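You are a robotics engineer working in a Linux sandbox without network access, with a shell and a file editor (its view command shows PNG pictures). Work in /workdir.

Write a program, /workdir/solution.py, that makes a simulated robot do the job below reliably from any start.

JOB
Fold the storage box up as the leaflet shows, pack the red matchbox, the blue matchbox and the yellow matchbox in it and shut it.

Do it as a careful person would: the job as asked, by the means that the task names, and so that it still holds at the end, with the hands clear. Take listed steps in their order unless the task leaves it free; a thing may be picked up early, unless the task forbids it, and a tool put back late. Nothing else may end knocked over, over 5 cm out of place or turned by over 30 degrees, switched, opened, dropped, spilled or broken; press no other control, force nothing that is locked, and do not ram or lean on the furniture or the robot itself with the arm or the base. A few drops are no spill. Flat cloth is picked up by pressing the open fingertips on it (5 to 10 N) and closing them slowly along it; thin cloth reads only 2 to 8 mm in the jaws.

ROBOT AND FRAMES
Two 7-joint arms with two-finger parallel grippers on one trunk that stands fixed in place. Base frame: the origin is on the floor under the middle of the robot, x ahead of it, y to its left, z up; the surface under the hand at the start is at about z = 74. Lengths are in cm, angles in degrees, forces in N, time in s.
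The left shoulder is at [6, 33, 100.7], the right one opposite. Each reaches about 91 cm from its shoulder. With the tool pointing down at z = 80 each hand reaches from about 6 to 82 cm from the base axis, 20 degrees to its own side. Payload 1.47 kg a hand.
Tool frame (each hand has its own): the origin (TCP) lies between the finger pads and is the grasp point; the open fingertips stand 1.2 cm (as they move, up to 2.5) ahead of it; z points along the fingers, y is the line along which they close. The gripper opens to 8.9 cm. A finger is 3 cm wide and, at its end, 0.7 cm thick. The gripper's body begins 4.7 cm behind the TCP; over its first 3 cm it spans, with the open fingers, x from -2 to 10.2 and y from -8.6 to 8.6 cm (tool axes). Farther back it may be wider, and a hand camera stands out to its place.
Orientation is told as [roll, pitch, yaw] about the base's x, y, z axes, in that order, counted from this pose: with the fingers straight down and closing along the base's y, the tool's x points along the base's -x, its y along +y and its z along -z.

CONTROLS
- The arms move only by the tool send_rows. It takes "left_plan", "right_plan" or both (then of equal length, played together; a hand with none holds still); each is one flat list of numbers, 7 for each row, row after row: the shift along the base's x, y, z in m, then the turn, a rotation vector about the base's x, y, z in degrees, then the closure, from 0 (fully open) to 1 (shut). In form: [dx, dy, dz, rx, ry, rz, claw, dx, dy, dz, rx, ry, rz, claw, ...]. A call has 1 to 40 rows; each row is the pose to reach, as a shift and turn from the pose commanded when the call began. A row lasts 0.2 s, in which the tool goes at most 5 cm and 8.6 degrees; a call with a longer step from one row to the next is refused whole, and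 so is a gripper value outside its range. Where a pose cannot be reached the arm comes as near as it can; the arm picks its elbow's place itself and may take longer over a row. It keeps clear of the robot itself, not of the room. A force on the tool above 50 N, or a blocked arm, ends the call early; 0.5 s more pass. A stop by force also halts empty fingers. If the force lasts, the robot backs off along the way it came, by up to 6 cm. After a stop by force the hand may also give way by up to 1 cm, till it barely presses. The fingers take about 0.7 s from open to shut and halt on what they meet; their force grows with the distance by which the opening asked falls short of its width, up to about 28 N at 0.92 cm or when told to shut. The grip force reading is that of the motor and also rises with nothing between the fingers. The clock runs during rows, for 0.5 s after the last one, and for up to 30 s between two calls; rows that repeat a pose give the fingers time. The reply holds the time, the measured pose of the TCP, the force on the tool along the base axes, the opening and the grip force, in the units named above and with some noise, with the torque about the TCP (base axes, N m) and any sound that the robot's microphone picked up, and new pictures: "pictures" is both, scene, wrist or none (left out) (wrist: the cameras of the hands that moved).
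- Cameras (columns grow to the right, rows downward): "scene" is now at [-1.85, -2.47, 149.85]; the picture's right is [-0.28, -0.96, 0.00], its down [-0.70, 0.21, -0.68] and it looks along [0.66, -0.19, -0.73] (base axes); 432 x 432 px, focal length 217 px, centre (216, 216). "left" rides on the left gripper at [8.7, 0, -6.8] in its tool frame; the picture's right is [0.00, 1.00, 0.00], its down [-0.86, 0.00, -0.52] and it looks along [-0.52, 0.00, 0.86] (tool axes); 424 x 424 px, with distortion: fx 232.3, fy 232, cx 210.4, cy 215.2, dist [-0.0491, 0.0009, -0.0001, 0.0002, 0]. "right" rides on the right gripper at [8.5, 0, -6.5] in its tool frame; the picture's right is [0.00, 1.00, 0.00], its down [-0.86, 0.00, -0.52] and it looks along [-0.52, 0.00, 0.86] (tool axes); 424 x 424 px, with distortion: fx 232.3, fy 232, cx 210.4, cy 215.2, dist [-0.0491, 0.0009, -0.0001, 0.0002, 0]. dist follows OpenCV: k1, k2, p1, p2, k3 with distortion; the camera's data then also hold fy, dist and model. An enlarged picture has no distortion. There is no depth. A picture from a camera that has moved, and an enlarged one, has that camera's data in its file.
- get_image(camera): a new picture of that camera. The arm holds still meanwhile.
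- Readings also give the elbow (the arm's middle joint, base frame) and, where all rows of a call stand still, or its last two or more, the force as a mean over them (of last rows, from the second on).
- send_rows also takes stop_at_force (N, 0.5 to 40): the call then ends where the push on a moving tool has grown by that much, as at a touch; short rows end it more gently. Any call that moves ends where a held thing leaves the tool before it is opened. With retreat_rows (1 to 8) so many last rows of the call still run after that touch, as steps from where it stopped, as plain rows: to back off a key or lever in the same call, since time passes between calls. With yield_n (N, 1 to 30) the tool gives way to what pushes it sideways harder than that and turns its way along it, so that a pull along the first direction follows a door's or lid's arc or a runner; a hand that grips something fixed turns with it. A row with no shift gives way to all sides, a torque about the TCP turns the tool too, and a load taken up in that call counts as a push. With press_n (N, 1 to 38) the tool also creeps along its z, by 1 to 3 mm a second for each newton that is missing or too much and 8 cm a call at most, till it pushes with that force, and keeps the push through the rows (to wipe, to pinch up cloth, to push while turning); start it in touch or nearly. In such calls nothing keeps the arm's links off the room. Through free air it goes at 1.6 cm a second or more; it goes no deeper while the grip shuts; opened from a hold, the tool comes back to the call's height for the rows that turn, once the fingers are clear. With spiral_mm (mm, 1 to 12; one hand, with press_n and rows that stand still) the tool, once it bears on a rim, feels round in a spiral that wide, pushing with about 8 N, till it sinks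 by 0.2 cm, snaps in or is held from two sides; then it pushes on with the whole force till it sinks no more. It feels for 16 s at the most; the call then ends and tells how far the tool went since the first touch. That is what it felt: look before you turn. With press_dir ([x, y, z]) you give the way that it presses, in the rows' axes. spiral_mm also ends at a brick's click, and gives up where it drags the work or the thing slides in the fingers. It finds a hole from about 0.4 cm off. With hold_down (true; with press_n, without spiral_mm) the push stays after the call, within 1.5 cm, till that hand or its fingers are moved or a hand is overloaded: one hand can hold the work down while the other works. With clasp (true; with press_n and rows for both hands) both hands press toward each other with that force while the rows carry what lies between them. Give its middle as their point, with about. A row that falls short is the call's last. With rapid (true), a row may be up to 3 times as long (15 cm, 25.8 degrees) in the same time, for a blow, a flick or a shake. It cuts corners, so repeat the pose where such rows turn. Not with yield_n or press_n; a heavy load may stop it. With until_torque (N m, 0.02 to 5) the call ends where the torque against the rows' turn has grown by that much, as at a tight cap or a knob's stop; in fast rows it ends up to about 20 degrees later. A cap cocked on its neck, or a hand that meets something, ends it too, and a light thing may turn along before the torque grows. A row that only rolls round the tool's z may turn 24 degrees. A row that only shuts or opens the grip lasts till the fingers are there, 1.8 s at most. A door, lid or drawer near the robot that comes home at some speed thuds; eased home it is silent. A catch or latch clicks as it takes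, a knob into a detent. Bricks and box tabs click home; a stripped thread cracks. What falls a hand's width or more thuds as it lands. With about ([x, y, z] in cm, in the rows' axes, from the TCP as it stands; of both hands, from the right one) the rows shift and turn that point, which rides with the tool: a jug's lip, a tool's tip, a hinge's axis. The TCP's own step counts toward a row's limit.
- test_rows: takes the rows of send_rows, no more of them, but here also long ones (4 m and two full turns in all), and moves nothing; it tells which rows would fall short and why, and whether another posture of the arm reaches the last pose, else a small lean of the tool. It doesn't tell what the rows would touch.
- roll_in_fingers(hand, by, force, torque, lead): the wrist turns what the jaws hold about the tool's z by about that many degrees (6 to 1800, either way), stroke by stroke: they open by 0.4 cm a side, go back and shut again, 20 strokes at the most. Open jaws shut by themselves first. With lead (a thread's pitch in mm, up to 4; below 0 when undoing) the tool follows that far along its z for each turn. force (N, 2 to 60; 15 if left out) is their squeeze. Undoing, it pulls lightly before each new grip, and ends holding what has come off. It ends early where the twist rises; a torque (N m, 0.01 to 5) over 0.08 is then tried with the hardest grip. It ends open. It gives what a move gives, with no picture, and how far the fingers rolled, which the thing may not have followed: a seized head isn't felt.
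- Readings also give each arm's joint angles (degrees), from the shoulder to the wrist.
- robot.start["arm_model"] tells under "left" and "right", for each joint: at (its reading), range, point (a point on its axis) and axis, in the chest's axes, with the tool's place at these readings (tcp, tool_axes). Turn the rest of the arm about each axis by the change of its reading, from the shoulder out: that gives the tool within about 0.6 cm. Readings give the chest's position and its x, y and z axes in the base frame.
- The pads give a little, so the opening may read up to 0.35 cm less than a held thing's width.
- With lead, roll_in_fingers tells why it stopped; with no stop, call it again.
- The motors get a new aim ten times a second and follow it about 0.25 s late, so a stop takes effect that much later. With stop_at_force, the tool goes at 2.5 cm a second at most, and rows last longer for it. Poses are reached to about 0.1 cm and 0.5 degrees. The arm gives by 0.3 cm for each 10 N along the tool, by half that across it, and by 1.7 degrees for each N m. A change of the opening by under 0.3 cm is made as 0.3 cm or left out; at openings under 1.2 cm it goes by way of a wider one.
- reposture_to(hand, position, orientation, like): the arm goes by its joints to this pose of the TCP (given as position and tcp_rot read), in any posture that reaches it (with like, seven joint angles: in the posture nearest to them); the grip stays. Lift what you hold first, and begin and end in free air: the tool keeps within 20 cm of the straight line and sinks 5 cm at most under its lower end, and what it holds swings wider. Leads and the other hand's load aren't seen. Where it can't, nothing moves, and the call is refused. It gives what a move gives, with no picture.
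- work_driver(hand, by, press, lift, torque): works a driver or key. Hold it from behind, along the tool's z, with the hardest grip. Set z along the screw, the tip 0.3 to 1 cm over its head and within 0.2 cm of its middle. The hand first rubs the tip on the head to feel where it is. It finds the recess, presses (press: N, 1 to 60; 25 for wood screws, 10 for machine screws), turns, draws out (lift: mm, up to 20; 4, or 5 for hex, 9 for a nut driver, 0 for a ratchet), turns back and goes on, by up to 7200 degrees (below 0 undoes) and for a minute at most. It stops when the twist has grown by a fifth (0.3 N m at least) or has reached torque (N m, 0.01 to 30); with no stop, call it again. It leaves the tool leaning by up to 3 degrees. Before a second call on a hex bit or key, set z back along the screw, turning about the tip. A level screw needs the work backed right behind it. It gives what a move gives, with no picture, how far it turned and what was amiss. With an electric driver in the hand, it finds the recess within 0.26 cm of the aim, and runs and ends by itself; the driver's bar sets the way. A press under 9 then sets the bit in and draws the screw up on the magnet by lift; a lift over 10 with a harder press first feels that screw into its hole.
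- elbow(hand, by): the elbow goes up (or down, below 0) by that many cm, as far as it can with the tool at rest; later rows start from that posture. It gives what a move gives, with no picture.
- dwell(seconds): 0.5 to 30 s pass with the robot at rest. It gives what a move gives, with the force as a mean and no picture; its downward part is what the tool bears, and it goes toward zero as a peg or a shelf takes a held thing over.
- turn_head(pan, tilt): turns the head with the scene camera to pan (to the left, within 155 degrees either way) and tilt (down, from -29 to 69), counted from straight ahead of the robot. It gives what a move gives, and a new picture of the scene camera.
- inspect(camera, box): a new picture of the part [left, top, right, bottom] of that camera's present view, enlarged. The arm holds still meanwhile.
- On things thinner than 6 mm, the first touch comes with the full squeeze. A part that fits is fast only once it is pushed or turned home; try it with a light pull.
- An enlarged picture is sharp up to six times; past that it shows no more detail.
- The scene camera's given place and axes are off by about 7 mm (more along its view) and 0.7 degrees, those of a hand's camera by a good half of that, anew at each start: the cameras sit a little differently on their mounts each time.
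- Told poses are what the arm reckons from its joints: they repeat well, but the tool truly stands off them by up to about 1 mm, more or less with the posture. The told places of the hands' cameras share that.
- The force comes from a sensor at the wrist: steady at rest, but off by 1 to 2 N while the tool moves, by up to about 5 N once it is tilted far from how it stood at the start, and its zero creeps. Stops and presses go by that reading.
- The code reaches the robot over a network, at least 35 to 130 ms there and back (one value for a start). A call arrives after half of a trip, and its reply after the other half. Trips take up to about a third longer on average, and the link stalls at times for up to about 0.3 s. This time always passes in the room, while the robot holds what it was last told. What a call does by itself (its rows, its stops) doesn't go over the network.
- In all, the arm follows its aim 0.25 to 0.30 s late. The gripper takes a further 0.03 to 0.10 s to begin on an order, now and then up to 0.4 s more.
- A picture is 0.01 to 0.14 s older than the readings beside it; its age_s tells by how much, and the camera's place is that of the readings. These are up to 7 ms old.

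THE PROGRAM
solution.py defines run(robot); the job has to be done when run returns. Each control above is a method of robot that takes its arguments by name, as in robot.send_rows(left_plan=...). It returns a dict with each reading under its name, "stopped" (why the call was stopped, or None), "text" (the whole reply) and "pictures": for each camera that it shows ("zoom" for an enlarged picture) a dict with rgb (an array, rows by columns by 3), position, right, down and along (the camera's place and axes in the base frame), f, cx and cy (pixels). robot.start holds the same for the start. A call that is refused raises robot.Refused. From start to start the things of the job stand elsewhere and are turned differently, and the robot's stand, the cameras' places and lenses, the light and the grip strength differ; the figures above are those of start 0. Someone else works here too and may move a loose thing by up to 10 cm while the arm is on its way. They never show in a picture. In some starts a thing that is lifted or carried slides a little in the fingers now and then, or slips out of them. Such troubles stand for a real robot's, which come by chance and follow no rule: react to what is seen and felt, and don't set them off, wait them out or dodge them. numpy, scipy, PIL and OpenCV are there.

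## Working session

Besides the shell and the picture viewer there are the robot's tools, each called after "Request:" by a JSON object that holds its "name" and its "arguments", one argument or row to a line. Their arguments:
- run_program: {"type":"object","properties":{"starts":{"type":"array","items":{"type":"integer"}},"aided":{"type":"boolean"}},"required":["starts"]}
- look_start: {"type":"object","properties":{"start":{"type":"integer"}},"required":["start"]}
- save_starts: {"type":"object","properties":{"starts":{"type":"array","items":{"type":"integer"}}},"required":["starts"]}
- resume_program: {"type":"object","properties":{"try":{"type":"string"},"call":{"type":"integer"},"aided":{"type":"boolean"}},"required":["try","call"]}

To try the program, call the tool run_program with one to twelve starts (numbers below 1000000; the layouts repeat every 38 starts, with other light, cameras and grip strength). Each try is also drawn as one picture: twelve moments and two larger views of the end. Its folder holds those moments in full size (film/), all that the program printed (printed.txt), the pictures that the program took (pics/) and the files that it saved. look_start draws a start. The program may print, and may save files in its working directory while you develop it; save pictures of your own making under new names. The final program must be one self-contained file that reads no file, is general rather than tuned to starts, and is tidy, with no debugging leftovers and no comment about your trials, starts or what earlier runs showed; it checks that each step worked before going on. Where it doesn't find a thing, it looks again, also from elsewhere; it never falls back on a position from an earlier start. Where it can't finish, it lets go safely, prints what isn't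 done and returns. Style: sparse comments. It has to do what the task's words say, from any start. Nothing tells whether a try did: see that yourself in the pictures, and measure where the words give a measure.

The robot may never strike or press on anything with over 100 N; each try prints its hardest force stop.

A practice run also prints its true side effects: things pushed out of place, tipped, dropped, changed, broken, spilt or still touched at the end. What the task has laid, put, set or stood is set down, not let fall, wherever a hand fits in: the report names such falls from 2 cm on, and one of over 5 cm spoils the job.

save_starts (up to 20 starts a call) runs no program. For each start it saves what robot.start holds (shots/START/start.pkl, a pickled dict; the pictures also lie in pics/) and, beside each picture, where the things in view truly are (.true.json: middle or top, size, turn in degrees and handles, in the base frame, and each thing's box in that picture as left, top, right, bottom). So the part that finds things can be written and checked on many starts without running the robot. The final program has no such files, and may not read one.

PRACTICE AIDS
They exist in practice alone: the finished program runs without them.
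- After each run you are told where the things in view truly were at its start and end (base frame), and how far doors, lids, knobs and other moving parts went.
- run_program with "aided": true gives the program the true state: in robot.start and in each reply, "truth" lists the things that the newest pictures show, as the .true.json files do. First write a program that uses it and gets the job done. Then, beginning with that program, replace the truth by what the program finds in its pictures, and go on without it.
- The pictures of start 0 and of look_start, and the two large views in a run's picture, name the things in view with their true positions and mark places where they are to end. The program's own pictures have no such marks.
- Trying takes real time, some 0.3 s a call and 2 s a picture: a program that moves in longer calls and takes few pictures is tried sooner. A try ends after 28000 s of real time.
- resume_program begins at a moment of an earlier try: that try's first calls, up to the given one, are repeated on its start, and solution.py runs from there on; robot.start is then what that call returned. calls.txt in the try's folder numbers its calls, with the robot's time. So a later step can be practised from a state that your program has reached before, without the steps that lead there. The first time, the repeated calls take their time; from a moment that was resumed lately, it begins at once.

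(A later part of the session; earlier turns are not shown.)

```bash
cd /workdir && grep ' shut ' runs/080_start50/trace.txt | sed -n '11,62p' | cut -c1-130; cat src/[a-e]*_*.py > solution.py; cp solution.py dev/final_081.py; python -c "import solution"; python -m pyflakes solution.py 2>&1 | head; wc solution.py
```

```text
562 shut t1136 l tip[-9.4  0.1  5. ] F[-4.4 -3.  10.6] w6.11 LOW=90 
563 shut t1138 r tip[ 3.1  8.3 15.4] F[-0.5 -0.2 -0.7] w0.00  
564 shut t1141 r tip[ 3.  -2.6  7. ] F[-0.6 -0.   0.1] w0.00 LLW=89 L=82 
565 shut t1143 r tip[ 3.  -5.1 11.5] F[-1.  -0.1 -0.6] w0.00 L=56 BW=91 
566 shut t1144 r tip[ 3.  -7.7  9. ] F[-0.4 -0.2 -0.4] w0.00 L=63 
567 shut t1145 r tip[ 3.  -7.1  8.7] F[-1.  -1.2  0. ] w0.00 TF=82 L=61 
568 shut t1146 r tip[ 3.  -6.4  9.5] F[-0.2 -1.5  0. ] w0.00 TF=89 L=56 
569 shut t1147 r tip[ 2.9 -6.8  8.3] F[ 0.1 -1.1 -0.1] w0.00 L=63 
570 shut t1148 r tip[ 3.  -7.1  6.8] F[-0.3 -1.8 -0.2] w0.00 TF=88 L=71 
571 shut t1149 r tip[ 2.9 -9.   7.2] F[-0.7 -0.3 -0.4] w0.00 TF=72 L=62 y=-26.1 
572 shut t1151 r tip[ 3.   4.3 15.3] F[-0.7  0.1 -0.8] w0.00 TF=63 L=45 
573 shut t1154 r tip[ 3.  -2.6  7. ] F[-0.8  0.  -0.1] w0.00 L=82 
574 shut t1156 r tip[ 2.9 -2.7  6.1] F[-0.6  0.1  1.3] w0.00 TF=46 L=88 FW=91 stopped in row 6 (right hand): touch
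575 shut t1157 r tip[ 3.  -2.6 13.9] F[-0.9 -0.3 -0.9] w0.00 TF=48 L=51 
576 shut t1158 l tip[-12.5  -0.1  10.8] F[-0.4 -1.3 -0.2] w6.02 LOW=90 ow 3 (left hand): the held thing left the tool; the command
577 shut t1159 l tip[-13.4   0.1  13.9] F[-0.5 -0.6 -0.4] w6.02  
578 shut t1160 l tip[-22.  -5.  17.] F[-0.2 -0.8 -0.4] w0.00  
579 shut t1162 r tip[22.1 -4.9 16.9] F[-0.8 -0.1 -0.7] w0.00  
580 shut t1164 r tip[-3.3  0.9 25.4] F[-0.6 -0.2 -0.9] w8.90  
@ 581 shut box [ 54.5 -25.9] 7 err [-0.1  0.2] -0 L=52/51 FW=89/91 BW=90/91 LBE=90/? RBE=90/? LFE=90/? RFE=90/? ROW=90/90 LOW=90/9
582 shut t1171 r tip[22.  -5.  17.1] F[-0.9  0.  -0.8] w0.00  
583 shut t1172 r tip[22. -5. 17.] F[-0.7  0.2 -0.9] w0.00  
584 shut t1174 r tip[22. -5. 17.] F[-0.7 -0.5 -0.9] w0.00  
585 shut t1175 l tip[-22.  -5.  17.] F[-0.3 -0.8 -0.4] w0.00  
586 shut t1176 l tip[-22.  -5.  17.] F[-0.2 -0.9 -0.3] w0.00  
587 shut t1177 l tip[-9.5 -0.   8.1] F[-0.7 -0.7 -0.2] w6.02  
588 shut t1179 l tip[-9.5 -0.   5.9] F[-0.4 -0.7 -0.2] w6.02  
589 shut t1181 l tip[-9.5  0.   5.1] F[-1.  -0.8  0.4] w6.02 LLW=88 stopped in row 5 (left hand): touch
590 shut t1182 l tip[-9.4  0.1  5. ] F[-3.  -2.4 10.8] w6.11 LOW=90 
591 shut t1185 r tip[ 3.1  8.4 15.4] F[-0.7 -0.3 -0.8] w0.00  b[53.3, -21.3, 75.0]/-174/0 
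592 shut t1189 r tip[ 3.1 -2.5  7. ] F[-0.6 -0.4 -0.1] w0.00 LLW=89 L=82 
593 shut t1190 r tip[ 3.  -5.1 11.4] F[-0.8 -0.3 -0.5] w0.00 L=57 r[54.6, -30.5, 75.0]/8/0 
594 shut t1192 r tip[ 3.  -7.6  9. ] F[-0.8 -0.4 -0.4] w0.00 TF=56 L=65 
595 shut t1193 r tip[ 3.  -7.1  8.7] F[-0.9 -1.3 -0.5] w0.00 TF=76 L=64 
596 shut t1194 r tip[ 3.  -5.4  9.1] F[-0.1 -2.7  0.3] w0.00 TF=109 L=60 BW=89 
597 shut t1195 r tip[ 3.  -5.8  8. ] F[-0.5 -2.3  0. ] w0.00 L=67 y[54.2, -25.9, 75.0]/-171/0 
598 shut t1196 r tip[ 3.  -6.1  6.6] F[-0.2 -2.  -0.2] w0.00 TF=105 L=74 
599 shut t1196 r tip[ 3.  -8.1  7.1] F[-0.9 -0.4 -0.8] w0.00 TF=100 
600 shut t1199 r tip[ 3.1  4.3 15.4] F[-0.7 -0.2 -1. ] w0.00 FW=90 
601 shut t1202 r tip[ 3.  -2.6  7. ] F[-0.6 -0.1 -0.9] w0.00 TF=94 L=84 
602 shut t1204 r tip[ 3.1 -2.6  5.6] F[-0.4 -2.1  3.4] w0.00 TF=88 L=92 BW=90 
603 shut t1206 r tip[ 3.  -2.5 13.3] F[-0.5 -0.3 -0.9] w0.00 x=54.7 
604 shut t1207 l tip[-12.6  -0.   10.8] F[-0.2 -0.8 -0.3] w6.02 LOW=90 ow 3 (left hand): the held thing left the tool; the command
605 shut t1208 l tip[-13.4   0.1  13.9] F[-0.5 -0.5 -0.2] w6.02  
606 shut t1209 l tip[-22.  -5.  17.] F[-0.5 -0.9 -0.3] w0.00  
607 shut t1211 r tip[21.9 -5.  17. ] F[-0.5 -0.3 -1. ] w0.00  
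608 shut t1215 r tip[-3.4  0.8 25.5] F[-0.6 -0.1 -0.9] w8.90  
@ 609 shut box [ 54.7 -26. ] 7 err [-0.   0.2] 0 L=95/92 FW=89/90 BW=90/90 LBE=90/? RBE=90/? LFE=90/? RFE=90/? ROW=90/? LOW=90/90 
610 shut t1222 r tip[22. -5. 17.] F[-1.  -0.3 -0.9] w0.00  
python3.13: No module named pyflakes
 1339  8318 63959 solution.py
```

Request:
{"name": "run_program", "arguments": {
  "starts": [77,79,85,88,30,31,32,33,34,35,36,37]
}}

```text
start 77: the program ran to its end; ended at 1132 s after 597 calls; force stops 0; side effects: none; picture: runs/081_start77/film.png
truly, at the start (base frame, cm): storage box middle [57.8, -24.7, 74.1], turned -113.0 degrees; red matchbox middle [81.3, -13.4, 74.8], turned -51.0 degrees; storage box inside top [58.2, -24.9, 74.2], turned -113.0 degrees; blue matchbox middle [67.2, -47.6, 74.8], turned -4.0 degrees; yellow matchbox middle [79.4, 2.0, 74.8], turned -124.0 degrees; storage box right inner wall middle [51.1, -40.4, 74.1], turned to 0.0 degrees (shut 90.0, open 0.0); storage box right wall top middle [52.2, -37.8, 74.1], turned to 0.0 degrees (shut 90.0, open 0.0); storage box right outer wall middle [53.4, -35.1, 74.1], turned to -0.0 degrees (shut 90.0, open 0.0); storage box right front ear middle [46.4, -31.4, 74.1], turned to -0.0 degrees (shut 90.0, open 0.0); storage box right back ear middle [60.9, -37.6, 74.1], turned to 0.0 degrees (shut 90.0, open 0.0); storage box front wall middle [50.5, -21.6, 74.1], turned to 0.0 degrees (shut 90.0, open 0.0); yellow little drawer middle [61.0, 10.5, 79.2], turned 0.0 degrees; storage box back wall middle [65.2, -27.9, 74.1], turned to -0.0 degrees (shut 90.0, open 0.0); storage box right lid wing middle [68.9, -40.0, 74.1], turned to 0.0 degrees (shut 90.0, open 0.0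); short paste brush middle [69.4, 1.5, 83.6], turned -90.0 degrees; storage box left front ear middle [54.8, -11.8, 74.1], turned to -0.0 degrees (shut 90.0, open 0.0)
truly, at the end (base frame, cm): storage box middle [52.4, -26.5, 74.1], turned -84.0 degrees; red matchbox middle [52.6, -31.6, 75.0], turned 6.0 degrees; storage box inside top [52.8, -26.4, 74.2], turned -84.0 degrees; blue matchbox middle [51.8, -21.4, 75.0], turned 3.0 degrees; yellow matchbox middle [52.2, -26.5, 75.0], turned -174.0 degrees; storage box right wall top middle [53.3, -34.8, 79.5], turned to 88.6 degrees (shut 90.0, open 0.0); storage box left wall top middle [51.6, -18.1, 79.5], turned to 88.4 degrees (shut 90.0, open 0.0); storage box right front ear middle [50.2, -35.1, 76.7], turned to 89.5 degrees (shut 90.0, open 0.0); storage box left front ear middle [48.6, -18.4, 76.7], turned to 89.5 degrees (shut 90.0, open 0.0); storage box right outer wall middle [53.3, -35.0, 76.8], turned to 89.5 degrees (shut 90.0, open 0.0); storage box left outer wall middle [51.6, -17.9, 76.8], turned to 89.5 degrees (shut 90.0, open 0.0); storage box right lid wing middle [53.1, -34.1, 77.3], turned to 92.3 degrees (shut 90.0, open 0.0); storage box left lid wing middle [51.6, -18.7, 77.3], turned to 89.5 degrees (shut 90.0, open 0.0); storage box right inner wall middle [53.2, -34.5, 76.9], turned to 90.6 degrees (shut 90.0, open 0.0); storage box left inner wall middle [51.7, -18.4, 76.9], turned to 90.8 degrees (shut 90.0, open 0.0); storage box right back ear middle [56.2, -34.5, 76.6], turned to 89.5 degrees (shut 90.0, open 0.0)
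truly, parts that move: storage box right inner wall turns from 90 (shut) to 0 (open) degrees: 0 at the start, 0 to 101.8 on the way, 90.6 at the end; storage box right wall top turns from 90 (shut) to 0 (open) degrees: 0 at the start, 0 to 103.6 on the way, 88.6 at the end; storage box right outer wall turns from 90 (shut) to 0 (open) degrees: -0 at the start, -0 to 90.4 on the way, 89.5 at the end; storage box right front ear turns from 90 (shut) to 0 (open) degrees: -0 at the start, -4.4 to 162.7 on the way, 89.5 at the end; storage box right back ear turns from 90 (shut) to 0 (open) degrees: 0 at the start, -4.1 to 160.8 on the way, 89.5 at the end; storage box front wall turns from 90 (shut) to 0 (open) degrees: 0 at the start, 0 to 139.8 on the way, 89.7 at the end; storage box back wall turns from 90 (shut) to 0 (open) degrees: -0 at the start, -0 to 90.8 on the way, 90.8 at the end; storage box right lid wing turns from 90 (shut) to 0 (open) degrees: 0 at the start, -12.9 to 155.6 on the way, 92.3 at the end
The box is folded, packed and shut.

start 79: the program ran to its end; ended at 1068 s after 545 calls; force stops 0; side effects: none; picture: runs/081_start79/film.png
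truly, at the start (base frame, cm): storage box middle [42.8, -18.4, 74.1], turned -124.0 degrees; red matchbox middle [69.7, 1.3, 74.8], turned -34.0 degrees; storage box inside top [43.1, -18.6, 74.2], turned -124.0 degrees; blue matchbox middle [60.9, -47.0, 74.8], turned 7.0 degrees; yellow matchbox middle [62.0, 0.0, 74.8], turned 114.0 degrees; short paste brush middle [49.4, 6.5, 83.6], turned -90.0 degrees; storage box right lid wing middle [50.8, -35.4, 74.1], turned to 0.0 degrees (shut 90.0, open 0.0); storage box right back ear middle [43.5, -31.6, 74.1], turned to 0.0 degrees (shut 90.0, open 0.0); glue pot middle [48.5, 6.5, 77.3], turned -90.0 degrees; red little drawer middle [54.5, 15.0, 79.2], turned -86.0 degrees; storage box right inner wall middle [33.3, -32.6, 74.1], turned to 0.0 degrees (shut 90.0, open 0.0); storage box right wall top middle [34.9, -30.2, 74.1], turned to 0.0 degrees (shut 90.0, open 0.0); storage box left inner wall middle [52.3, -4.1, 74.1], turned to 0.0 degrees (shut 90.0, open 0.0); yellow little drawer middle [41.0, 15.5, 79.2], turned 0.0 degrees; storage box left wall top middle [50.7, -6.5, 74.1], turned to 0.0 degrees (shut 90.0, open 0.0); storage box lid middle [56.1, -27.2, 74.1], turned to -0.0 degrees (shut 90.0, open 0.0)
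truly, at the end (base frame, cm): storage box middle [36.3, -33.3, 74.1], turned -76.0 degrees; red matchbox middle [37.3, -38.0, 75.0], turned 17.0 degrees; yellow matchbox middle [36.2, -33.6, 75.0], turned -167.0 degrees; storage box right wall top middle [38.4, -41.5, 79.5], turned to 88.4 degrees (shut 90.0, open 0.0); storage box left wall top middle [34.3, -25.2, 79.5], turned to 88.6 degrees (shut 90.0, open 0.0); storage box right front ear middle [35.4, -42.2, 76.7], turned to 89.5 degrees (shut 90.0, open 0.0); storage box left front ear middle [31.4, -26.0, 76.7], turned to 89.5 degrees (shut 90.0, open 0.0); storage box right outer wall middle [38.4, -41.7, 76.8], turned to 89.5 degrees (shut 90.0, open 0.0); storage box left outer wall middle [34.2, -25.0, 76.8], turned to 89.5 degrees (shut 90.0, open 0.0); storage box right lid wing middle [38.2, -40.8, 77.3], turned to 90.9 degrees (shut 90.0, open 0.0); storage box left lid wing middle [34.4, -25.9, 77.3], turned to 92.1 degrees (shut 90.0, open 0.0); storage box left inner wall middle [34.4, -25.5, 76.9], turned to 90.6 degrees (shut 90.0, open 0.0); storage box right back ear middle [41.3, -40.7, 76.6], turned to 89.5 degrees (shut 90.0, open 0.0); storage box left back ear middle [37.2, -24.5, 76.6], turned to 89.5 degrees (shut 90.0, open 0.0); storage box lid middle [36.4, -33.3, 79.3], turned to 91.5 degrees (shut 90.0, open 0.0); storage box front wall middle [31.1, -34.6, 76.8], turned to 89.7 degrees (shut 90.0, open 0.0)
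truly, parts that move: storage box right lid wing turns from 90 (shut) to 0 (open) degrees: 0 at the start, -12.6 to 154.8 on the way, 90.9 at the end; storage box right back ear turns from 90 (shut) to 0 (open) degrees: 0 at the start, -4.5 to 161.8 on the way, 89.5 at the end; storage box right inner wall turns from 90 (shut) to 0 (open) degrees: 0 at the start, 0 to 98.6 on the way, 90.8 at the end; storage box right wall top turns from 90 (shut) to 0 (open) degrees: 0 at the start, 0 to 103.7 on the way, 88.4 at the end; storage box left inner wall turns from 90 (shut) to 0 (open) degrees: 0 at the start, 0 to 105.2 on the way, 90.6 at the end; storage box left wall top turns from 90 (shut) to 0 (open) degrees: 0 at the start, -0.4 to 102.9 on the way, 88.6 at the end; storage box lid turns from 90 (shut) to 0 (open) degrees: -0 at the start, -3.1 to 91.5 on the way, 91.5 at the end; storage box right outer wall turns from 90 (shut) to 0 (open) degrees: -0 at the start, -0 to 90.4 on the way, 89.5 at the end
The box is folded, packed and shut.

start 85: the program ran to its end; ended at 1047 s after 556 calls; force stops 0; side effects: none; picture: runs/081_start85/film.png
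truly, at the start (base frame, cm): storage box middle [54.0, -32.8, 74.1], turned -82.0 degrees; red matchbox middle [63.3, -12.8, 74.8], turned -19.0 degrees; storage box inside top [54.4, -32.7, 74.2], turned -82.0 degrees; blue matchbox middle [69.8, -46.4, 74.8], turned 160.0 degrees; yellow matchbox middle [73.8, -6.7, 74.8], turned -81.0 degrees; short paste brush middle [64.4, 1.5, 83.6], turned -90.0 degrees; yellow little drawer middle [56.0, 10.5, 79.2], turned 0.0 degrees; storage box front wall middle [46.0, -33.9, 74.1], turned to 0.0 degrees (shut 90.0, open 0.0); storage box right front ear middle [47.7, -44.5, 74.1], turned to -0.0 degrees (shut 90.0, open 0.0); storage box left inner wall middle [51.5, -15.8, 74.1], turned to 0.0 degrees (shut 90.0, open 0.0); storage box left wall top middle [51.9, -18.7, 74.1], turned to 0.0 degrees (shut 90.0, open 0.0); storage box right outer wall middle [55.6, -43.9, 74.1], turned to -0.0 degrees (shut 90.0, open 0.0); storage box left front ear middle [44.6, -23.4, 74.1], turned to -0.0 degrees (shut 90.0, open 0.0); storage box right wall top middle [56.0, -46.8, 74.1], turned to 0.0 degrees (shut 90.0, open 0.0); storage box left outer wall middle [52.3, -21.6, 74.1], turned to -0.0 degrees (shut 90.0, open 0.0); glue pot middle [63.5, 1.5, 77.3], turned -90.0 degrees
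truly, at the end (base frame, cm): storage box middle [49.0, -28.1, 74.1], turned -82.0 degrees; red matchbox middle [49.5, -32.8, 75.0], turned 9.0 degrees; storage box inside top [49.4, -28.1, 74.2], turned -82.0 degrees; blue matchbox middle [47.9, -23.1, 75.0], turned -173.0 degrees; yellow matchbox middle [48.7, -27.9, 75.0], turned 9.0 degrees; storage box right wall top middle [50.2, -36.4, 79.5], turned to 86.9 degrees (shut 90.0, open 0.0); storage box left wall top middle [47.8, -19.8, 79.5], turned to 87.1 degrees (shut 90.0, open 0.0); storage box right front ear middle [47.2, -36.8, 76.7], turned to 89.5 degrees (shut 90.0, open 0.0); storage box right outer wall middle [50.3, -36.6, 76.8], turned to 89.5 degrees (shut 90.0, open 0.0); storage box left front ear middle [44.8, -20.3, 76.7], turned to 89.5 degrees (shut 90.0, open 0.0); storage box right lid wing middle [50.1, -35.7, 77.3], turned to 91.4 degrees (shut 90.0, open 0.0); storage box right inner wall middle [50.2, -36.1, 76.9], turned to 92.5 degrees (shut 90.0, open 0.0); storage box left outer wall middle [47.8, -19.6, 76.8], turned to 89.5 degrees (shut 90.0, open 0.0); storage box left lid wing middle [47.8, -20.4, 77.3], turned to 89.9 degrees (shut 90.0, open 0.0); storage box left inner wall middle [47.8, -20.1, 76.9], turned to 92.2 degrees (shut 90.0, open 0.0); storage box right back ear middle [53.2, -36.0, 76.6], turned to 89.5 degrees (shut 90.0, open 0.0)
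truly, parts that move: storage box front wall turns from 90 (shut) to 0 (open) degrees: 0 at the start, 0 to 138.3 on the way, 89.7 at the end; storage box right front ear turns from 90 (shut) to 0 (open) degrees: -0 at the start, -2 to 164.5 on the way, 89.5 at the end; storage box left inner wall turns from 90 (shut) to 0 (open) degrees: 0 at the start, 0 to 105.2 on the way, 92.2 at the end; storage box left wall top turns from 90 (shut) to 0 (open) degrees: 0 at the start, -0.3 to 93.3 on the way, 87.1 at the end; storage box right outer wall turns from 90 (shut) to 0 (open) degrees: -0 at the start, -0 to 90.5 on the way, 89.5 at the end; storage box left front ear turns from 90 (shut) to 0 (open) degrees: -0 at the start, -2 to 162.7 on the way, 89.5 at the end; storage box right wall top turns from 90 (shut) to 0 (open) degrees: 0 at the start, 0 to 103.5 on the way, 86.9 at the end; storage box left outer wall turns from 90 (shut) to 0 (open) degrees: -0 at the start, -0.2 to 90.4 on the way, 89.5 at the end
The box is folded, packed and shut.

start 88: the program ran to its end; ended at 1205 s after 615 calls; force stops 0; side effects: none; picture: runs/081_start88/film.png
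truly, at the start (base frame, cm): storage box middle [61.6, -31.0, 74.1], turned -59.0 degrees; red matchbox middle [83.1, 0.9, 74.8], turned -63.0 degrees; storage box inside top [62.0, -30.8, 74.2], turned -59.0 degrees; blue matchbox middle [81.1, -47.5, 74.8], turned -180.0 degrees; yellow matchbox middle [62.0, -1.3, 74.8], turned 162.0 degrees; short paste brush middle [69.4, 6.5, 83.6], turned -90.0 degrees; yellow little drawer middle [61.0, 15.5, 79.2], turned 0.0 degrees; glue pot middle [68.5, 6.5, 77.3], turned -90.0 degrees; storage box left inner wall middle [52.8, -16.3, 74.1], turned to 0.0 degrees (shut 90.0, open 0.0); storage box front wall middle [54.7, -35.1, 74.1], turned to 0.0 degrees (shut 90.0, open 0.0); storage box right front ear middle [60.4, -44.2, 74.1], turned to -0.0 degrees (shut 90.0, open 0.0); storage box left wall top middle [54.3, -18.8, 74.1], turned to 0.0 degrees (shut 90.0, open 0.0); storage box left back ear middle [62.9, -17.8, 74.1], turned to 0.0 degrees (shut 90.0, open 0.0); storage box left outer wall middle [55.8, -21.3, 74.1], turned to -0.0 degrees (shut 90.0, open 0.0); storage box left front ear middle [49.3, -25.9, 74.1], turned to -0.0 degrees (shut 90.0, open 0.0); storage box left lid wing middle [70.4, -14.3, 74.1], turned to 0.0 degrees (shut 90.0, open 0.0)
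truly, at the end (base frame, cm): storage box middle [53.8, -26.3, 74.1], turned -82.0 degrees; red matchbox middle [54.4, -31.3, 75.0], turned 8.0 degrees; storage box inside top [54.2, -26.2, 74.2], turned -82.0 degrees; blue matchbox middle [53.0, -21.5, 75.0], turned -175.0 degrees; yellow matchbox middle [53.8, -26.3, 75.0], turned -173.0 degrees; storage box right wall top middle [55.0, -34.6, 79.5], turned to 88.7 degrees (shut 90.0, open 0.0); storage box left wall top middle [52.6, -18.0, 79.5], turned to 88.4 degrees (shut 90.0, open 0.0); storage box right outer wall middle [55.1, -34.8, 76.8], turned to 89.5 degrees (shut 90.0, open 0.0); storage box left front ear middle [49.6, -18.4, 76.7], turned to 89.5 degrees (shut 90.0, open 0.0); storage box right lid wing middle [54.9, -34.0, 77.3], turned to 89.1 degrees (shut 90.0, open 0.0); storage box left outer wall middle [52.5, -17.8, 76.8], turned to 89.5 degrees (shut 90.0, open 0.0); storage box right inner wall middle [55.0, -34.3, 76.9], turned to 90.5 degrees (shut 90.0, open 0.0); storage box left lid wing middle [52.6, -18.7, 77.3], turned to 92.3 degrees (shut 90.0, open 0.0); storage box left inner wall middle [52.6, -18.3, 76.9], turned to 90.8 degrees (shut 90.0, open 0.0); storage box right back ear middle [58.0, -34.1, 76.6], turned to 89.5 degrees (shut 90.0, open 0.0); storage box left back ear middle [55.5, -17.6, 76.6], turned to 89.5 degrees (shut 90.0, open 0.0)
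truly, parts that move: storage box left inner wall turns from 90 (shut) to 0 (open) degrees: 0 at the start, 0 to 105.6 on the way, 90.8 at the end; storage box front wall turns from 90 (shut) to 0 (open) degrees: 0 at the start, 0 to 140.7 on the way, 89.7 at the end; storage box right front ear turns from 90 (shut) to 0 (open) degrees: -0 at the start, -6.1 to 164.3 on the way, 89.5 at the end; storage box left wall top turns from 90 (shut) to 0 (open) degrees: 0 at the start, -0.4 to 100.3 on the way, 88.4 at the end; storage box left back ear turns from 90 (shut) to 0 (open) degrees: 0 at the start, -3.7 to 160.1 on the way, 89.5 at the end; storage box left outer wall turns from 90 (shut) to 0 (open) degrees: -0 at the start, -0.1 to 90.5 on the way, 89.5 at the end; storage box left front ear turns from 90 (shut) to 0 (open) degrees: -0 at the start, -6.1 to 159.8 on the way, 89.5 at the end; storage box left lid wing turns from 90 (shut) to 0 (open) degrees: 0 at the start, -3.4 to 155.3 on the way, 92.3 at the end
The box is folded, packed and shut.

start 30: the program ran to its end; ended at 1282 s after 690 calls; force stops 0; side effects: none; picture: runs/081_start30/film.png
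truly, at the start (base frame, cm): storage box middle [38.8, -12.9, 74.1], turned -77.0 degrees; red matchbox middle [72.3, 3.0, 74.8], turned -178.0 degrees; storage box inside top [39.2, -12.8, 74.2], turned -77.0 degrees; blue matchbox middle [54.5, -36.1, 74.8], turned 107.0 degrees; yellow matchbox middle [62.3, -7.3, 75.0], turned -18.0 degrees; short paste brush middle [49.4, 6.5, 83.6], turned -90.0 degrees; glue pot middle [48.5, 6.5, 77.3], turned -90.0 degrees; yellow little drawer middle [41.0, 15.5, 79.2], turned 0.0 degrees; red little drawer middle [54.5, 15.0, 79.2], turned -86.0 degrees; storage box left back ear middle [44.0, -0.7, 74.1], turned to 0.0 degrees (shut 90.0, open 0.0); storage box left lid wing middle [52.3, 0.3, 74.1], turned to 0.0 degrees (shut 90.0, open 0.0); storage box left inner wall middle [34.8, 3.8, 74.1], turned to 0.0 degrees (shut 90.0, open 0.0); storage box left wall top middle [35.5, 1.0, 74.1], turned to 0.0 degrees (shut 90.0, open 0.0); storage box left outer wall middle [36.2, -1.9, 74.1], turned to -0.0 degrees (shut 90.0, open 0.0); storage box back wall middle [46.6, -11.0, 74.1], turned to -0.0 degrees (shut 90.0, open 0.0); storage box lid middle [54.3, -9.2, 74.1], turned to -0.0 degrees (shut 90.0, open 0.0)
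truly, at the end (base frame, cm): storage box middle [37.1, -36.5, 74.1], turned -76.0 degrees; red matchbox middle [38.1, -41.4, 75.0], turned -165.0 degrees; yellow matchbox middle [36.9, -36.5, 75.0], turned 14.0 degrees; storage box right wall top middle [39.2, -44.6, 79.5], turned to 88.9 degrees (shut 90.0, open 0.0); storage box left wall top middle [35.1, -28.4, 79.5], turned to 89.0 degrees (shut 90.0, open 0.0); storage box left front ear middle [32.1, -29.1, 76.7], turned to 89.5 degrees (shut 90.0, open 0.0); storage box right outer wall middle [39.3, -44.8, 76.8], turned to 89.5 degrees (shut 90.0, open 0.0); storage box left outer wall middle [35.0, -28.1, 76.8], turned to 89.5 degrees (shut 90.0, open 0.0); storage box right lid wing middle [39.0, -44.0, 77.3], turned to 88.9 degrees (shut 90.0, open 0.0); storage box left lid wing middle [35.2, -29.0, 77.3], turned to 91.5 degrees (shut 90.0, open 0.0); storage box left inner wall middle [35.1, -28.6, 76.9], turned to 90.3 degrees (shut 90.0, open 0.0); storage box right back ear middle [42.1, -43.8, 76.6], turned to 89.5 degrees (shut 90.0, open 0.0); storage box left back ear middle [38.0, -27.6, 76.6], turned to 89.5 degrees (shut 90.0, open 0.0); storage box lid middle [37.2, -36.5, 79.3], turned to 91.5 degrees (shut 90.0, open 0.0); storage box front wall middle [31.9, -37.8, 76.8], turned to 89.7 degrees (shut 90.0, open 0.0); storage box tuck flap middle [32.1, -37.8, 76.7], turned to 88.0 degrees (shut 90.0, open 0.0)
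truly, parts that move: storage box left back ear turns from 90 (shut) to 0 (open) degrees: 0 at the start, -4.6 to 159.2 on the way, 89.5 at the end; storage box left lid wing turns from 90 (shut) to 0 (open) degrees: 0 at the start, -3.4 to 154.6 on the way, 91.5 at the end; storage box left inner wall turns from 90 (shut) to 0 (open) degrees: 0 at the start, 0 to 95.5 on the way, 90.3 at the end; storage box left wall top turns from 90 (shut) to 0 (open) degrees: 0 at the start, -0.3 to 103.1 on the way, 89 at the end; storage box left outer wall turns from 90 (shut) to 0 (open) degrees: -0 at the start, -0.2 to 90.4 on the way, 89.5 at the end; storage box back wall turns from 90 (shut) to 0 (open) degrees: -0 at the start, -0 to 90.8 on the way, 90.8 at the end; storage box lid turns from 90 (shut) to 0 (open) degrees: -0 at the start, -3.1 to 91.5 on the way, 91.5 at the end; storage box right outer wall turns from 90 (shut) to 0 (open) degrees: -0 at the start, -0 to 90.4 on the way, 89.5 at the end
The box is folded, packed and shut.

start 31: the program ran to its end; ended at 1039 s after 547 calls; force stops 0; side effects: none; picture: runs/081_start31/film.png
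truly, at the start (base frame, cm): storage box middle [48.9, -30.3, 74.1], turned -66.0 degrees; red matchbox middle [68.3, -8.3, 74.8], turned 83.0 degrees; storage box inside top [49.3, -30.1, 74.2], turned -66.0 degrees; blue matchbox middle [66.4, -50.4, 74.8], turned -50.0 degrees; yellow matchbox middle [71.2, -0.5, 74.8], turned -126.0 degrees; short paste brush middle [59.4, 6.5, 83.6], turned -90.0 degrees; yellow little drawer middle [51.0, 15.5, 79.2], turned 0.0 degrees; glue pot middle [58.5, 6.5, 77.3], turned -90.0 degrees; storage box right front ear middle [46.0, -43.2, 74.1], turned to -0.0 degrees (shut 90.0, open 0.0); storage box right outer wall middle [53.5, -40.6, 74.1], turned to -0.0 degrees (shut 90.0, open 0.0); red little drawer middle [64.5, 15.0, 79.2], turned -86.0 degrees; storage box right wall top middle [54.7, -43.3, 74.1], turned to 0.0 degrees (shut 90.0, open 0.0); storage box right inner wall middle [55.9, -45.9, 74.1], turned to 0.0 degrees (shut 90.0, open 0.0); storage box front wall middle [41.6, -33.5, 74.1], turned to 0.0 degrees (shut 90.0, open 0.0); storage box right back ear middle [60.5, -36.8, 74.1], turned to 0.0 degrees (shut 90.0, open 0.0); storage box back wall middle [56.3, -27.0, 74.1], turned to -0.0 degrees (shut 90.0, open 0.0)
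truly, at the end (base frame, cm): storage box middle [44.8, -29.7, 74.1], turned -77.0 degrees; red matchbox middle [45.7, -34.2, 75.0], turned 14.0 degrees; storage box inside top [45.2, -29.6, 74.2], turned -77.0 degrees; yellow matchbox middle [44.5, -29.6, 75.0], turned -166.0 degrees; storage box right wall top middle [46.7, -37.8, 79.5], turned to 89.2 degrees (shut 90.0, open 0.0); storage box left wall top middle [43.0, -21.5, 79.5], turned to 88.6 degrees (shut 90.0, open 0.0); storage box left front ear middle [40.0, -22.2, 76.7], turned to 89.5 degrees (shut 90.0, open 0.0); storage box right outer wall middle [46.7, -38.1, 76.8], turned to 89.5 degrees (shut 90.0, open 0.0); storage box left outer wall middle [42.9, -21.3, 76.8], turned to 89.5 degrees (shut 90.0, open 0.0); storage box right lid wing middle [46.5, -37.3, 77.3], turned to 88.9 degrees (shut 90.0, open 0.0); storage box left lid wing middle [43.1, -22.1, 77.3], turned to 88.9 degrees (shut 90.0, open 0.0); storage box left inner wall middle [43.0, -21.8, 76.9], turned to 90.6 degrees (shut 90.0, open 0.0); storage box right back ear middle [49.6, -37.2, 76.6], turned to 89.5 degrees (shut 90.0, open 0.0); storage box left back ear middle [45.9, -20.9, 76.6], turned to 89.5 degrees (shut 90.0, open 0.0); storage box lid middle [44.9, -29.7, 79.3], turned to 91.5 degrees (shut 90.0, open 0.0); storage box front wall middle [39.6, -30.8, 76.8], turned to 89.7 degrees (shut 90.0, open 0.0)
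truly, parts that move: storage box right front ear turns from 90 (shut) to 0 (open) degrees: -0 at the start, -4.9 to 162.1 on the way, 89.5 at the end; storage box right outer wall turns from 90 (shut) to 0 (open) degrees: -0 at the start, -0 to 90.4 on the way, 89.5 at the end; storage box right wall top turns from 90 (shut) to 0 (open) degrees: 0 at the start, 0 to 103.7 on the way, 89.2 at the end; storage box right inner wall turns from 90 (shut) to 0 (open) degrees: 0 at the start, -0.1 to 96.6 on the way, 90.1 at the end; storage box front wall turns from 90 (shut) to 0 (open) degrees: 0 at the start, 0 to 140.1 on the way, 89.7 at the end; storage box right back ear turns from 90 (shut) to 0 (open) degrees: 0 at the start, -3.7 to 162.1 on the way, 89.5 at the end; storage box back wall turns from 90 (shut) to 0 (open) degrees: -0 at the start, -0 to 90.8 on the way, 90.8 at the end; storage box left front ear turns from 90 (shut) to 0 (open) degrees: -0 at the start, -4.9 to 166.6 on the way, 89.5 at the end
The box is folded, packed and shut.

start 32: the program ran to its end; ended at 89 s after 60 calls; force stops 0; side effects: none; picture: runs/081_start32/film.png
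truly, at the start (base frame, cm): storage box middle [49.9, -12.3, 74.1], turned -88.0 degrees; red matchbox middle [71.7, -5.8, 75.0], turned -174.0 degrees; storage box inside top [50.3, -12.3, 74.2], turned -88.0 degrees; blue matchbox middle [60.8, -32.5, 74.8], turned -113.0 degrees; yellow matchbox middle [68.8, 7.1, 74.8], turned 60.0 degrees; short paste brush middle [59.4, 6.5, 83.6], turned -90.0 degrees; yellow little drawer middle [51.0, 15.5, 79.2], turned 0.0 degrees; storage box right front ear middle [42.5, -23.3, 74.1], turned to -0.0 degrees (shut 90.0, open 0.0); storage box left front ear middle [41.6, -2.0, 74.1], turned to -0.0 degrees (shut 90.0, open 0.0); storage box right outer wall middle [50.4, -23.6, 74.1], turned to -0.0 degrees (shut 90.0, open 0.0); storage box left inner wall middle [49.2, 4.8, 74.1], turned to -0.0 degrees (shut 90.0, open 0.0); storage box right wall top middle [50.5, -26.5, 74.1], turned to -0.0 degrees (shut 90.0, open 0.0); storage box front wall middle [41.9, -12.6, 74.1], turned to 0.0 degrees (shut 90.0, open 0.0); storage box right inner wall middle [50.6, -29.4, 74.1], turned to -0.0 degrees (shut 90.0, open 0.0); storage box left wall top middle [49.4, 1.9, 74.1], turned to -0.0 degrees (shut 90.0, open 0.0); storage box left outer wall middle [49.5, -1.0, 74.1], turned to 0.0 degrees (shut 90.0, open 0.0)
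truly, at the end (base frame, cm): storage box middle [49.9, -12.3, 74.1], turned -88.0 degrees; red matchbox middle [71.7, -5.8, 75.0], turned -174.0 degrees; storage box inside top [50.3, -12.3, 74.2], turned -88.0 degrees; blue matchbox middle [60.8, -32.5, 74.8], turned -113.0 degrees; yellow matchbox middle [68.8, 7.1, 74.8], turned 60.0 degrees; yellow little drawer middle [51.0, 15.5, 79.2], turned 0.0 degrees; green round tray middle [50.5, -86.6, 75.2], turned 174.0 degrees; orange round tray middle [39.7, -86.6, 75.2], turned -168.0 degrees; short paste brush middle [59.4, 6.5, 83.6], turned -90.0 degrees; storage box left inner wall middle [49.2, 4.8, 74.1], turned to -0.0 degrees (shut 90.0, open 0.0); storage box left front ear middle [41.6, -2.0, 74.1], turned to -0.0 degrees (shut 90.0, open 0.0); little chest middle [59.5, 30.7, 78.4], turned -90.0 degrees; storage box right inner wall middle [50.6, -29.4, 74.1], turned to -0.0 degrees (shut 90.0, open 0.0); storage box left wall top middle [49.4, 1.9, 74.1], turned to -0.0 degrees (shut 90.0, open 0.0); glue pot middle [58.5, 6.5, 77.3], turned -90.0 degrees; storage box left outer wall middle [49.5, -1.0, 74.1], turned to 0.0 degrees (shut 90.0, open 0.0)
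truly, parts that move: storage box right front ear turns from 90 (shut) to 0 (open) degrees: -0 at the start, -0 to -0 on the way, -0 at the end; storage box left front ear turns from 90 (shut) to 0 (open) degrees: -0 at the start, -0 to -0 on the way, -0 at the end; storage box right outer wall turns from 90 (shut) to 0 (open) degrees: -0 at the start, -0 to -0 on the way, -0 at the end; storage box left inner wall turns from 90 (shut) to 0 (open) degrees: -0 at the start, -0 to -0 on the way, -0 at the end; storage box right wall top turns from 90 (shut) to 0 (open) degrees: -0 at the start, -0 to -0 on the way, -0 at the end; storage box front wall turns from 90 (shut) to 0 (open) degrees: 0 at the start, 0 to 0 on the way, 0 at the end; storage box right inner wall turns from 90 (shut) to 0 (open) degrees: -0 at the start, -0 to -0 on the way, -0 at the end; storage box left wall top turns from 90 (shut) to 0 (open) degrees: -0 at the start, -0 to -0 on the way, -0 at the end
Letting go because the yellow matchbox was not found.
Letting go because the yellow matchbox was not found.
Not done: find the things, set the matchboxes aside, fold the front, fold the back, fold the left back ear, fold the right back ear, fold the left front ear, fold the right front ear, fold the right outer, fold the left outer, lock the left wall, lock the right wall, pack the blue matchbox, pack the red matchbox, pack the yellow matchbox, fold the right wing, fold the tuck, fold the left wing, shut the lid.

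start 33: the program ran to its end; ended at 1071 s after 566 calls; force stops 0; side effects: none; picture: runs/081_start33/film.png
truly, at the start (base frame, cm): storage box middle [43.9, -35.4, 74.1], turned -116.0 degrees; red matchbox middle [68.1, -4.8, 74.8], turned 163.0 degrees; storage box inside top [44.3, -35.6, 74.2], turned -116.0 degrees; blue matchbox middle [68.2, -54.4, 74.8], turned -172.0 degrees; yellow matchbox middle [60.4, -11.6, 74.8], turned 89.0 degrees; short paste brush middle [54.4, 1.5, 83.6], turned -90.0 degrees; storage box right wall top middle [37.6, -48.2, 74.1], turned to 0.0 degrees (shut 90.0, open 0.0); storage box right inner wall middle [36.4, -50.8, 74.1], turned to 0.0 degrees (shut 90.0, open 0.0); storage box right outer wall middle [38.9, -45.5, 74.1], turned to -0.0 degrees (shut 90.0, open 0.0); storage box right front ear middle [32.1, -41.5, 74.1], turned to -0.0 degrees (shut 90.0, open 0.0); storage box right back ear middle [46.3, -48.5, 74.1], turned to 0.0 degrees (shut 90.0, open 0.0); storage box front wall middle [36.7, -31.9, 74.1], turned to 0.0 degrees (shut 90.0, open 0.0); yellow little drawer middle [46.0, 10.5, 79.2], turned 0.0 degrees; storage box back wall middle [51.1, -38.9, 74.1], turned to -0.0 degrees (shut 90.0, open 0.0); storage box right lid wing middle [54.1, -51.3, 74.1], turned to 0.0 degrees (shut 90.0, open 0.0); glue pot middle [53.5, 1.5, 77.3], turned -90.0 degrees
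truly, at the end (base frame, cm): storage box middle [39.3, -31.6, 74.1], turned -77.0 degrees; red matchbox middle [40.0, -36.7, 75.0], turned -167.0 degrees; storage box inside top [39.7, -31.5, 74.2], turned -77.0 degrees; blue matchbox middle [37.9, -26.6, 75.0], turned -168.0 degrees; yellow matchbox middle [39.0, -31.6, 75.0], turned 12.0 degrees; storage box right wall top middle [41.2, -39.7, 79.5], turned to 89.6 degrees (shut 90.0, open 0.0); storage box left wall top middle [37.5, -23.4, 79.5], turned to 88.2 degrees (shut 90.0, open 0.0); storage box left front ear middle [34.6, -24.1, 76.7], turned to 89.5 degrees (shut 90.0, open 0.0); storage box right outer wall middle [41.2, -40.0, 76.8], turned to 89.5 degrees (shut 90.0, open 0.0); storage box left outer wall middle [37.5, -23.2, 76.8], turned to 89.5 degrees (shut 90.0, open 0.0); storage box right lid wing middle [41.0, -39.2, 77.3], turned to 89.4 degrees (shut 90.0, open 0.0); storage box left lid wing middle [37.6, -24.0, 77.3], turned to 90.6 degrees (shut 90.0, open 0.0); storage box left inner wall middle [37.6, -23.7, 76.9], turned to 91.0 degrees (shut 90.0, open 0.0); storage box left back ear middle [40.4, -22.7, 76.6], turned to 89.5 degrees (shut 90.0, open 0.0); storage box lid middle [39.4, -31.5, 79.3], turned to 91.5 degrees (shut 90.0, open 0.0); storage box front wall middle [34.1, -32.7, 76.8], turned to 89.7 degrees (shut 90.0, open 0.0)
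truly, parts that move: storage box right wall top turns from 90 (shut) to 0 (open) degrees: 0 at the start, 0 to 103.6 on the way, 89.6 at the end; storage box right inner wall turns from 90 (shut) to 0 (open) degrees: 0 at the start, 0 to 95.3 on the way, 89.6 at the end; storage box right outer wall turns from 90 (shut) to 0 (open) degrees: -0 at the start, -0 to 90.4 on the way, 89.5 at the end; storage box right front ear turns from 90 (shut) to 0 (open) degrees: -0 at the start, -10.3 to 160.4 on the way, 89.5 at the end; storage box right back ear turns from 90 (shut) to 0 (open) degrees: 0 at the start, -4 to 159.4 on the way, 89.5 at the end; storage box front wall turns from 90 (shut) to 0 (open) degrees: 0 at the start, 0 to 142.8 on the way, 89.7 at the end; storage box back wall turns from 90 (shut) to 0 (open) degrees: -0 at the start, -0 to 90.8 on the way, 90.8 at the end; storage box right lid wing turns from 90 (shut) to 0 (open) degrees: 0 at the start, -11.8 to 153.6 on the way, 89.4 at the end
The box is folded, packed and shut.

start 34: the program ran to its end; ended at 1176 s after 590 calls; force stops 0; side effects: none; picture: runs/081_start34/film.png
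truly, at the start (base frame, cm): storage box middle [59.7, -28.2, 74.1], turned -125.0 degrees; red matchbox middle [81.1, -13.4, 74.8], turned 14.0 degrees; storage box inside top [60.0, -28.4, 74.2], turned -125.0 degrees; blue matchbox middle [85.1, -47.0, 74.8], turned 101.0 degrees; yellow matchbox middle [66.6, -1.7, 74.8], turned -8.0 degrees; short paste brush middle [69.4, 6.5, 83.6], turned -90.0 degrees; storage box right inner wall middle [50.0, -42.3, 74.1], turned to 0.0 degrees (shut 90.0, open 0.0); storage box right wall top middle [51.6, -39.9, 74.1], turned to 0.0 degrees (shut 90.0, open 0.0); yellow little drawer middle [61.0, 15.5, 79.2], turned 0.0 degrees; storage box right outer wall middle [53.3, -37.5, 74.1], turned to -0.0 degrees (shut 90.0, open 0.0); storage box right front ear middle [47.2, -32.5, 74.1], turned to -0.0 degrees (shut 90.0, open 0.0); glue pot middle [68.5, 6.5, 77.3], turned -90.0 degrees; storage box right back ear middle [60.2, -41.4, 74.1], turned to 0.0 degrees (shut 90.0, open 0.0); storage box left front ear middle [59.3, -14.9, 74.1], turned to -0.0 degrees (shut 90.0, open 0.0); storage box right lid wing middle [67.5, -45.3, 74.1], turned to 0.0 degrees (shut 90.0, open 0.0); red little drawer middle [74.5, 15.0, 79.2], turned -86.0 degrees
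truly, at the end (base frame, cm): storage box middle [53.4, -26.2, 74.1], turned -86.0 degrees; red matchbox middle [53.5, -31.4, 75.0], turned 6.0 degrees; storage box inside top [53.8, -26.2, 74.2], turned -86.0 degrees; blue matchbox middle [52.7, -21.2, 75.0], turned -176.0 degrees; yellow matchbox middle [53.3, -26.3, 75.0], turned 6.0 degrees; storage box left wall top middle [52.8, -17.9, 79.5], turned to 88.5 degrees (shut 90.0, open 0.0); storage box right wall top middle [54.0, -34.6, 79.5], turned to 87.4 degrees (shut 90.0, open 0.0); storage box left front ear middle [49.7, -18.1, 76.6], turned to 89.5 degrees (shut 90.0, open 0.0); storage box right front ear middle [51.0, -34.8, 76.6], turned to 89.5 degrees (shut 90.0, open 0.0); storage box left outer wall middle [52.7, -17.7, 76.8], turned to 89.5 degrees (shut 90.0, open 0.0); storage box right outer wall middle [54.0, -34.8, 76.8], turned to 89.5 degrees (shut 90.0, open 0.0); storage box left lid wing middle [52.8, -18.6, 77.3], turned to 91.4 degrees (shut 90.0, open 0.0); storage box left inner wall middle [52.8, -18.2, 76.9], turned to 90.7 degrees (shut 90.0, open 0.0); storage box right lid wing middle [53.9, -34.0, 77.3], turned to 90.5 degrees (shut 90.0, open 0.0); storage box left back ear middle [55.7, -17.7, 76.6], turned to 89.5 degrees (shut 90.0, open 0.0); short paste brush middle [69.4, 6.5, 83.6], turned -90.0 degrees
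truly, parts that move: storage box right inner wall turns from 90 (shut) to 0 (open) degrees: 0 at the start, 0 to 105.9 on the way, 92 at the end; storage box right wall top turns from 90 (shut) to 0 (open) degrees: 0 at the start, 0 to 103.6 on the way, 87.4 at the end; storage box right outer wall turns from 90 (shut) to 0 (open) degrees: -0 at the start, -0 to 90.4 on the way, 89.5 at the end; storage box right front ear turns from 90 (shut) to 0 (open) degrees: -0 at the start, -5.4 to 162.7 on the way, 89.5 at the end; storage box right back ear turns from 90 (shut) to 0 (open) degrees: 0 at the start, -3.6 to 162.3 on the way, 89.5 at the end; storage box left front ear turns from 90 (shut) to 0 (open) degrees: -0 at the start, -5.4 to 164.3 on the way, 89.5 at the end; storage box right lid wing turns from 90 (shut) to 0 (open) degrees: 0 at the start, -9.6 to 152.8 on the way, 90.5 at the end; storage box front wall turns from 90 (shut) to 0 (open) degrees: 0 at the start, 0 to 140.4 on the way, 89.8 at the end
The box is folded, packed and shut.

start 35: the program ran to its end; ended at 1075 s after 570 calls; force stops 0; side effects: none; picture: runs/081_start35/film.png
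truly, at the start (base frame, cm): storage box middle [51.6, -21.9, 74.1], turned -66.0 degrees; red matchbox middle [72.6, -7.1, 75.0], turned 62.0 degrees; storage box inside top [52.0, -21.8, 74.2], turned -66.0 degrees; blue matchbox middle [69.8, -35.3, 74.8], turned -37.0 degrees; yellow matchbox middle [85.1, 0.9, 74.8], turned 8.0 degrees; short paste brush middle [64.4, 6.5, 83.6], turned -90.0 degrees; yellow little drawer middle [56.0, 15.5, 79.2], turned 0.0 degrees; storage box left inner wall middle [44.6, -6.3, 74.1], turned to -0.0 degrees (shut 90.0, open 0.0); glue pot middle [63.5, 6.5, 77.3], turned -90.0 degrees; storage box left wall top middle [45.7, -9.0, 74.1], turned to -0.0 degrees (shut 90.0, open 0.0); storage box left back ear middle [54.4, -9.0, 74.1], turned to 0.0 degrees (shut 90.0, open 0.0); storage box left outer wall middle [47.0, -11.6, 74.1], turned to 0.0 degrees (shut 90.0, open 0.0); storage box front wall middle [44.3, -25.2, 74.1], turned to 0.0 degrees (shut 90.0, open 0.0); storage box left lid wing middle [62.3, -6.4, 74.1], turned to 0.0 degrees (shut 90.0, open 0.0); storage box left front ear middle [40.0, -15.5, 74.1], turned to -0.0 degrees (shut 90.0, open 0.0); red little drawer middle [69.5, 15.0, 79.2], turned -86.0 degrees
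truly, at the end (base frame, cm): storage box middle [48.2, -28.7, 74.1], turned -82.0 degrees; red matchbox middle [48.6, -33.3, 75.0], turned 10.0 degrees; storage box inside top [48.6, -28.7, 74.2], turned -82.0 degrees; blue matchbox middle [47.3, -24.0, 75.0], turned 8.0 degrees; yellow matchbox middle [47.8, -28.7, 75.0], turned 9.0 degrees; storage box left wall top middle [47.0, -20.4, 79.5], turned to 88.5 degrees (shut 90.0, open 0.0); storage box right wall top middle [49.4, -37.0, 79.5], turned to 87.2 degrees (shut 90.0, open 0.0); storage box left front ear middle [44.0, -20.9, 76.6], turned to 89.5 degrees (shut 90.0, open 0.0); storage box left outer wall middle [46.9, -20.2, 76.8], turned to 89.5 degrees (shut 90.0, open 0.0); storage box right outer wall middle [49.5, -37.2, 76.8], turned to 89.5 degrees (shut 90.0, open 0.0); storage box left lid wing middle [47.0, -21.0, 77.3], turned to 89.4 degrees (shut 90.0, open 0.0); storage box left inner wall middle [47.0, -20.7, 76.9], turned to 90.8 degrees (shut 90.0, open 0.0); storage box right lid wing middle [49.3, -36.3, 77.3], turned to 91.9 degrees (shut 90.0, open 0.0); storage box right inner wall middle [49.4, -36.7, 76.9], turned to 92.0 degrees (shut 90.0, open 0.0); storage box left back ear middle [49.9, -20.0, 76.6], turned to 89.5 degrees (shut 90.0, open 0.0); storage box right back ear middle [52.4, -36.5, 76.6], turned to 89.5 degrees (shut 90.0, open 0.0)
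truly, parts that move: storage box left inner wall turns from 90 (shut) to 0 (open) degrees: -0 at the start, -0 to 101.7 on the way, 90.8 at the end; storage box left wall top turns from 90 (shut) to 0 (open) degrees: -0 at the start, -0.4 to 102.9 on the way, 88.5 at the end; storage box left back ear turns from 90 (shut) to 0 (open) degrees: 0 at the start, -3.5 to 160.5 on the way, 89.5 at the end; storage box left outer wall turns from 90 (shut) to 0 (open) degrees: 0 at the start, 0 to 90.5 on the way, 89.5 at the end; storage box front wall turns from 90 (shut) to 0 (open) degrees: 0 at the start, 0 to 140.5 on the way, 90 at the end; storage box left lid wing turns from 90 (shut) to 0 (open) degrees: 0 at the start, -3.8 to 151.1 on the way, 89.4 at the end; storage box left front ear turns from 90 (shut) to 0 (open) degrees: -0 at the start, -5.7 to 162.6 on the way, 89.5 at the end; storage box right front ear turns from 90 (shut) to 0 (open) degrees: -0 at the start, -5.7 to 163.4 on the way, 89.5 at the end
The box is folded, packed and shut.

start 36: the program ran to its end; ended at 273 s after 173 calls; force stops 0; side effects: none; picture: runs/081_start36/film.png
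truly, at the start (base frame, cm): storage box middle [33.0, -30.5, 74.1], turned -104.0 degrees; red matchbox middle [50.5, -14.0, 74.8], turned 74.0 degrees; storage box inside top [33.4, -30.6, 74.2], turned -104.0 degrees; blue matchbox middle [48.4, -52.2, 74.8], turned 154.0 degrees; yellow matchbox middle [57.7, -3.2, 74.8], turned -70.0 degrees; short paste brush middle [44.4, 1.5, 83.6], turned -90.0 degrees; red little drawer middle [49.5, 10.0, 79.2], turned -86.0 degrees; storage box right back ear middle [38.1, -42.7, 74.1], turned to 0.0 degrees (shut 90.0, open 0.0); glue pot middle [43.5, 1.5, 77.3], turned -90.0 degrees; storage box right inner wall middle [28.9, -47.1, 74.1], turned to 0.0 degrees (shut 90.0, open 0.0); storage box right wall top middle [29.6, -44.3, 74.1], turned to 0.0 degrees (shut 90.0, open 0.0); storage box right outer wall middle [30.3, -41.5, 74.1], turned to -0.0 degrees (shut 90.0, open 0.0); storage box right lid wing middle [46.4, -43.8, 74.1], turned to 0.0 degrees (shut 90.0, open 0.0); yellow little drawer middle [36.0, 10.5, 79.2], turned 0.0 degrees; storage box right front ear middle [22.8, -39.0, 74.1], turned to -0.0 degrees (shut 90.0, open 0.0); storage box back wall middle [40.9, -32.4, 74.1], turned to -0.0 degrees (shut 90.0, open 0.0)
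truly, at the end (base frame, cm): storage box middle [29.5, -27.9, 74.1], turned -94.0 degrees; red matchbox middle [40.9, -69.7, 74.8], turned 0.0 degrees; storage box inside top [29.9, -27.9, 74.2], turned -94.0 degrees; yellow matchbox middle [32.0, -69.8, 74.8], turned 0.0 degrees; storage box left inner wall middle [30.6, -10.8, 74.1], turned to 0.0 degrees (shut 90.0, open 0.0); storage box right inner wall middle [28.4, -45.0, 74.1], turned to 0.0 degrees (shut 90.0, open 0.0); storage box left wall top middle [30.4, -13.7, 74.1], turned to 0.0 degrees (shut 90.0, open 0.0); storage box right wall top middle [28.5, -42.1, 74.1], turned to 0.0 degrees (shut 90.0, open 0.0); short paste brush middle [44.4, 1.5, 83.6], turned -90.0 degrees; storage box left front ear middle [22.3, -16.7, 74.1], turned to 0.0 degrees (shut 90.0, open 0.0); storage box right front ear middle [20.9, -38.0, 74.1], turned to 0.1 degrees (shut 90.0, open 0.0); storage box left outer wall middle [30.2, -16.6, 74.1], turned to 0.0 degrees (shut 90.0, open 0.0); storage box right outer wall middle [28.7, -39.2, 74.1], turned to 0.0 degrees (shut 90.0, open 0.0); yellow little drawer middle [36.0, 10.5, 79.2], turned 0.0 degrees; glue pot middle [43.5, 1.5, 77.3], turned -90.0 degrees; storage box left back ear middle [38.0, -17.8, 74.1], turned to 0.5 degrees (shut 90.0, open 0.0)
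truly, parts that move: storage box right back ear turns from 90 (shut) to 0 (open) degrees: 0 at the start, 0 to 0.1 on the way, 0.1 at the end; storage box right inner wall turns from 90 (shut) to 0 (open) degrees: 0 at the start, 0 to 0 on the way, 0 at the end; storage box right wall top turns from 90 (shut) to 0 (open) degrees: 0 at the start, 0 to 0 on the way, 0 at the end; storage box right outer wall turns from 90 (shut) to 0 (open) degrees: -0 at the start, -0 to -0 on the way, 0 at the end; storage box right lid wing turns from 90 (shut) to 0 (open) degrees: 0 at the start, 0 to 0.4 on the way, 0.4 at the end; storage box right front ear turns from 90 (shut) to 0 (open) degrees: -0 at the start, -0 to 0.1 on the way, 0.1 at the end; storage box back wall turns from 90 (shut) to 0 (open) degrees: -0 at the start, -0 to -0 on the way, -0 at the end; storage box lid turns from 90 (shut) to 0 (open) degrees: -0 at the start, -0 to 0.1 on the way, 0.1 at the end
Letting go because the right hand could not reach its pose.
Letting go because the right hand could not reach its pose.
Letting go because the right hand could not reach its pose.
Letting go because the fold does not stay.
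Letting go because the right hand could not reach its pose.
Letting go because the right hand could not reach its pose.
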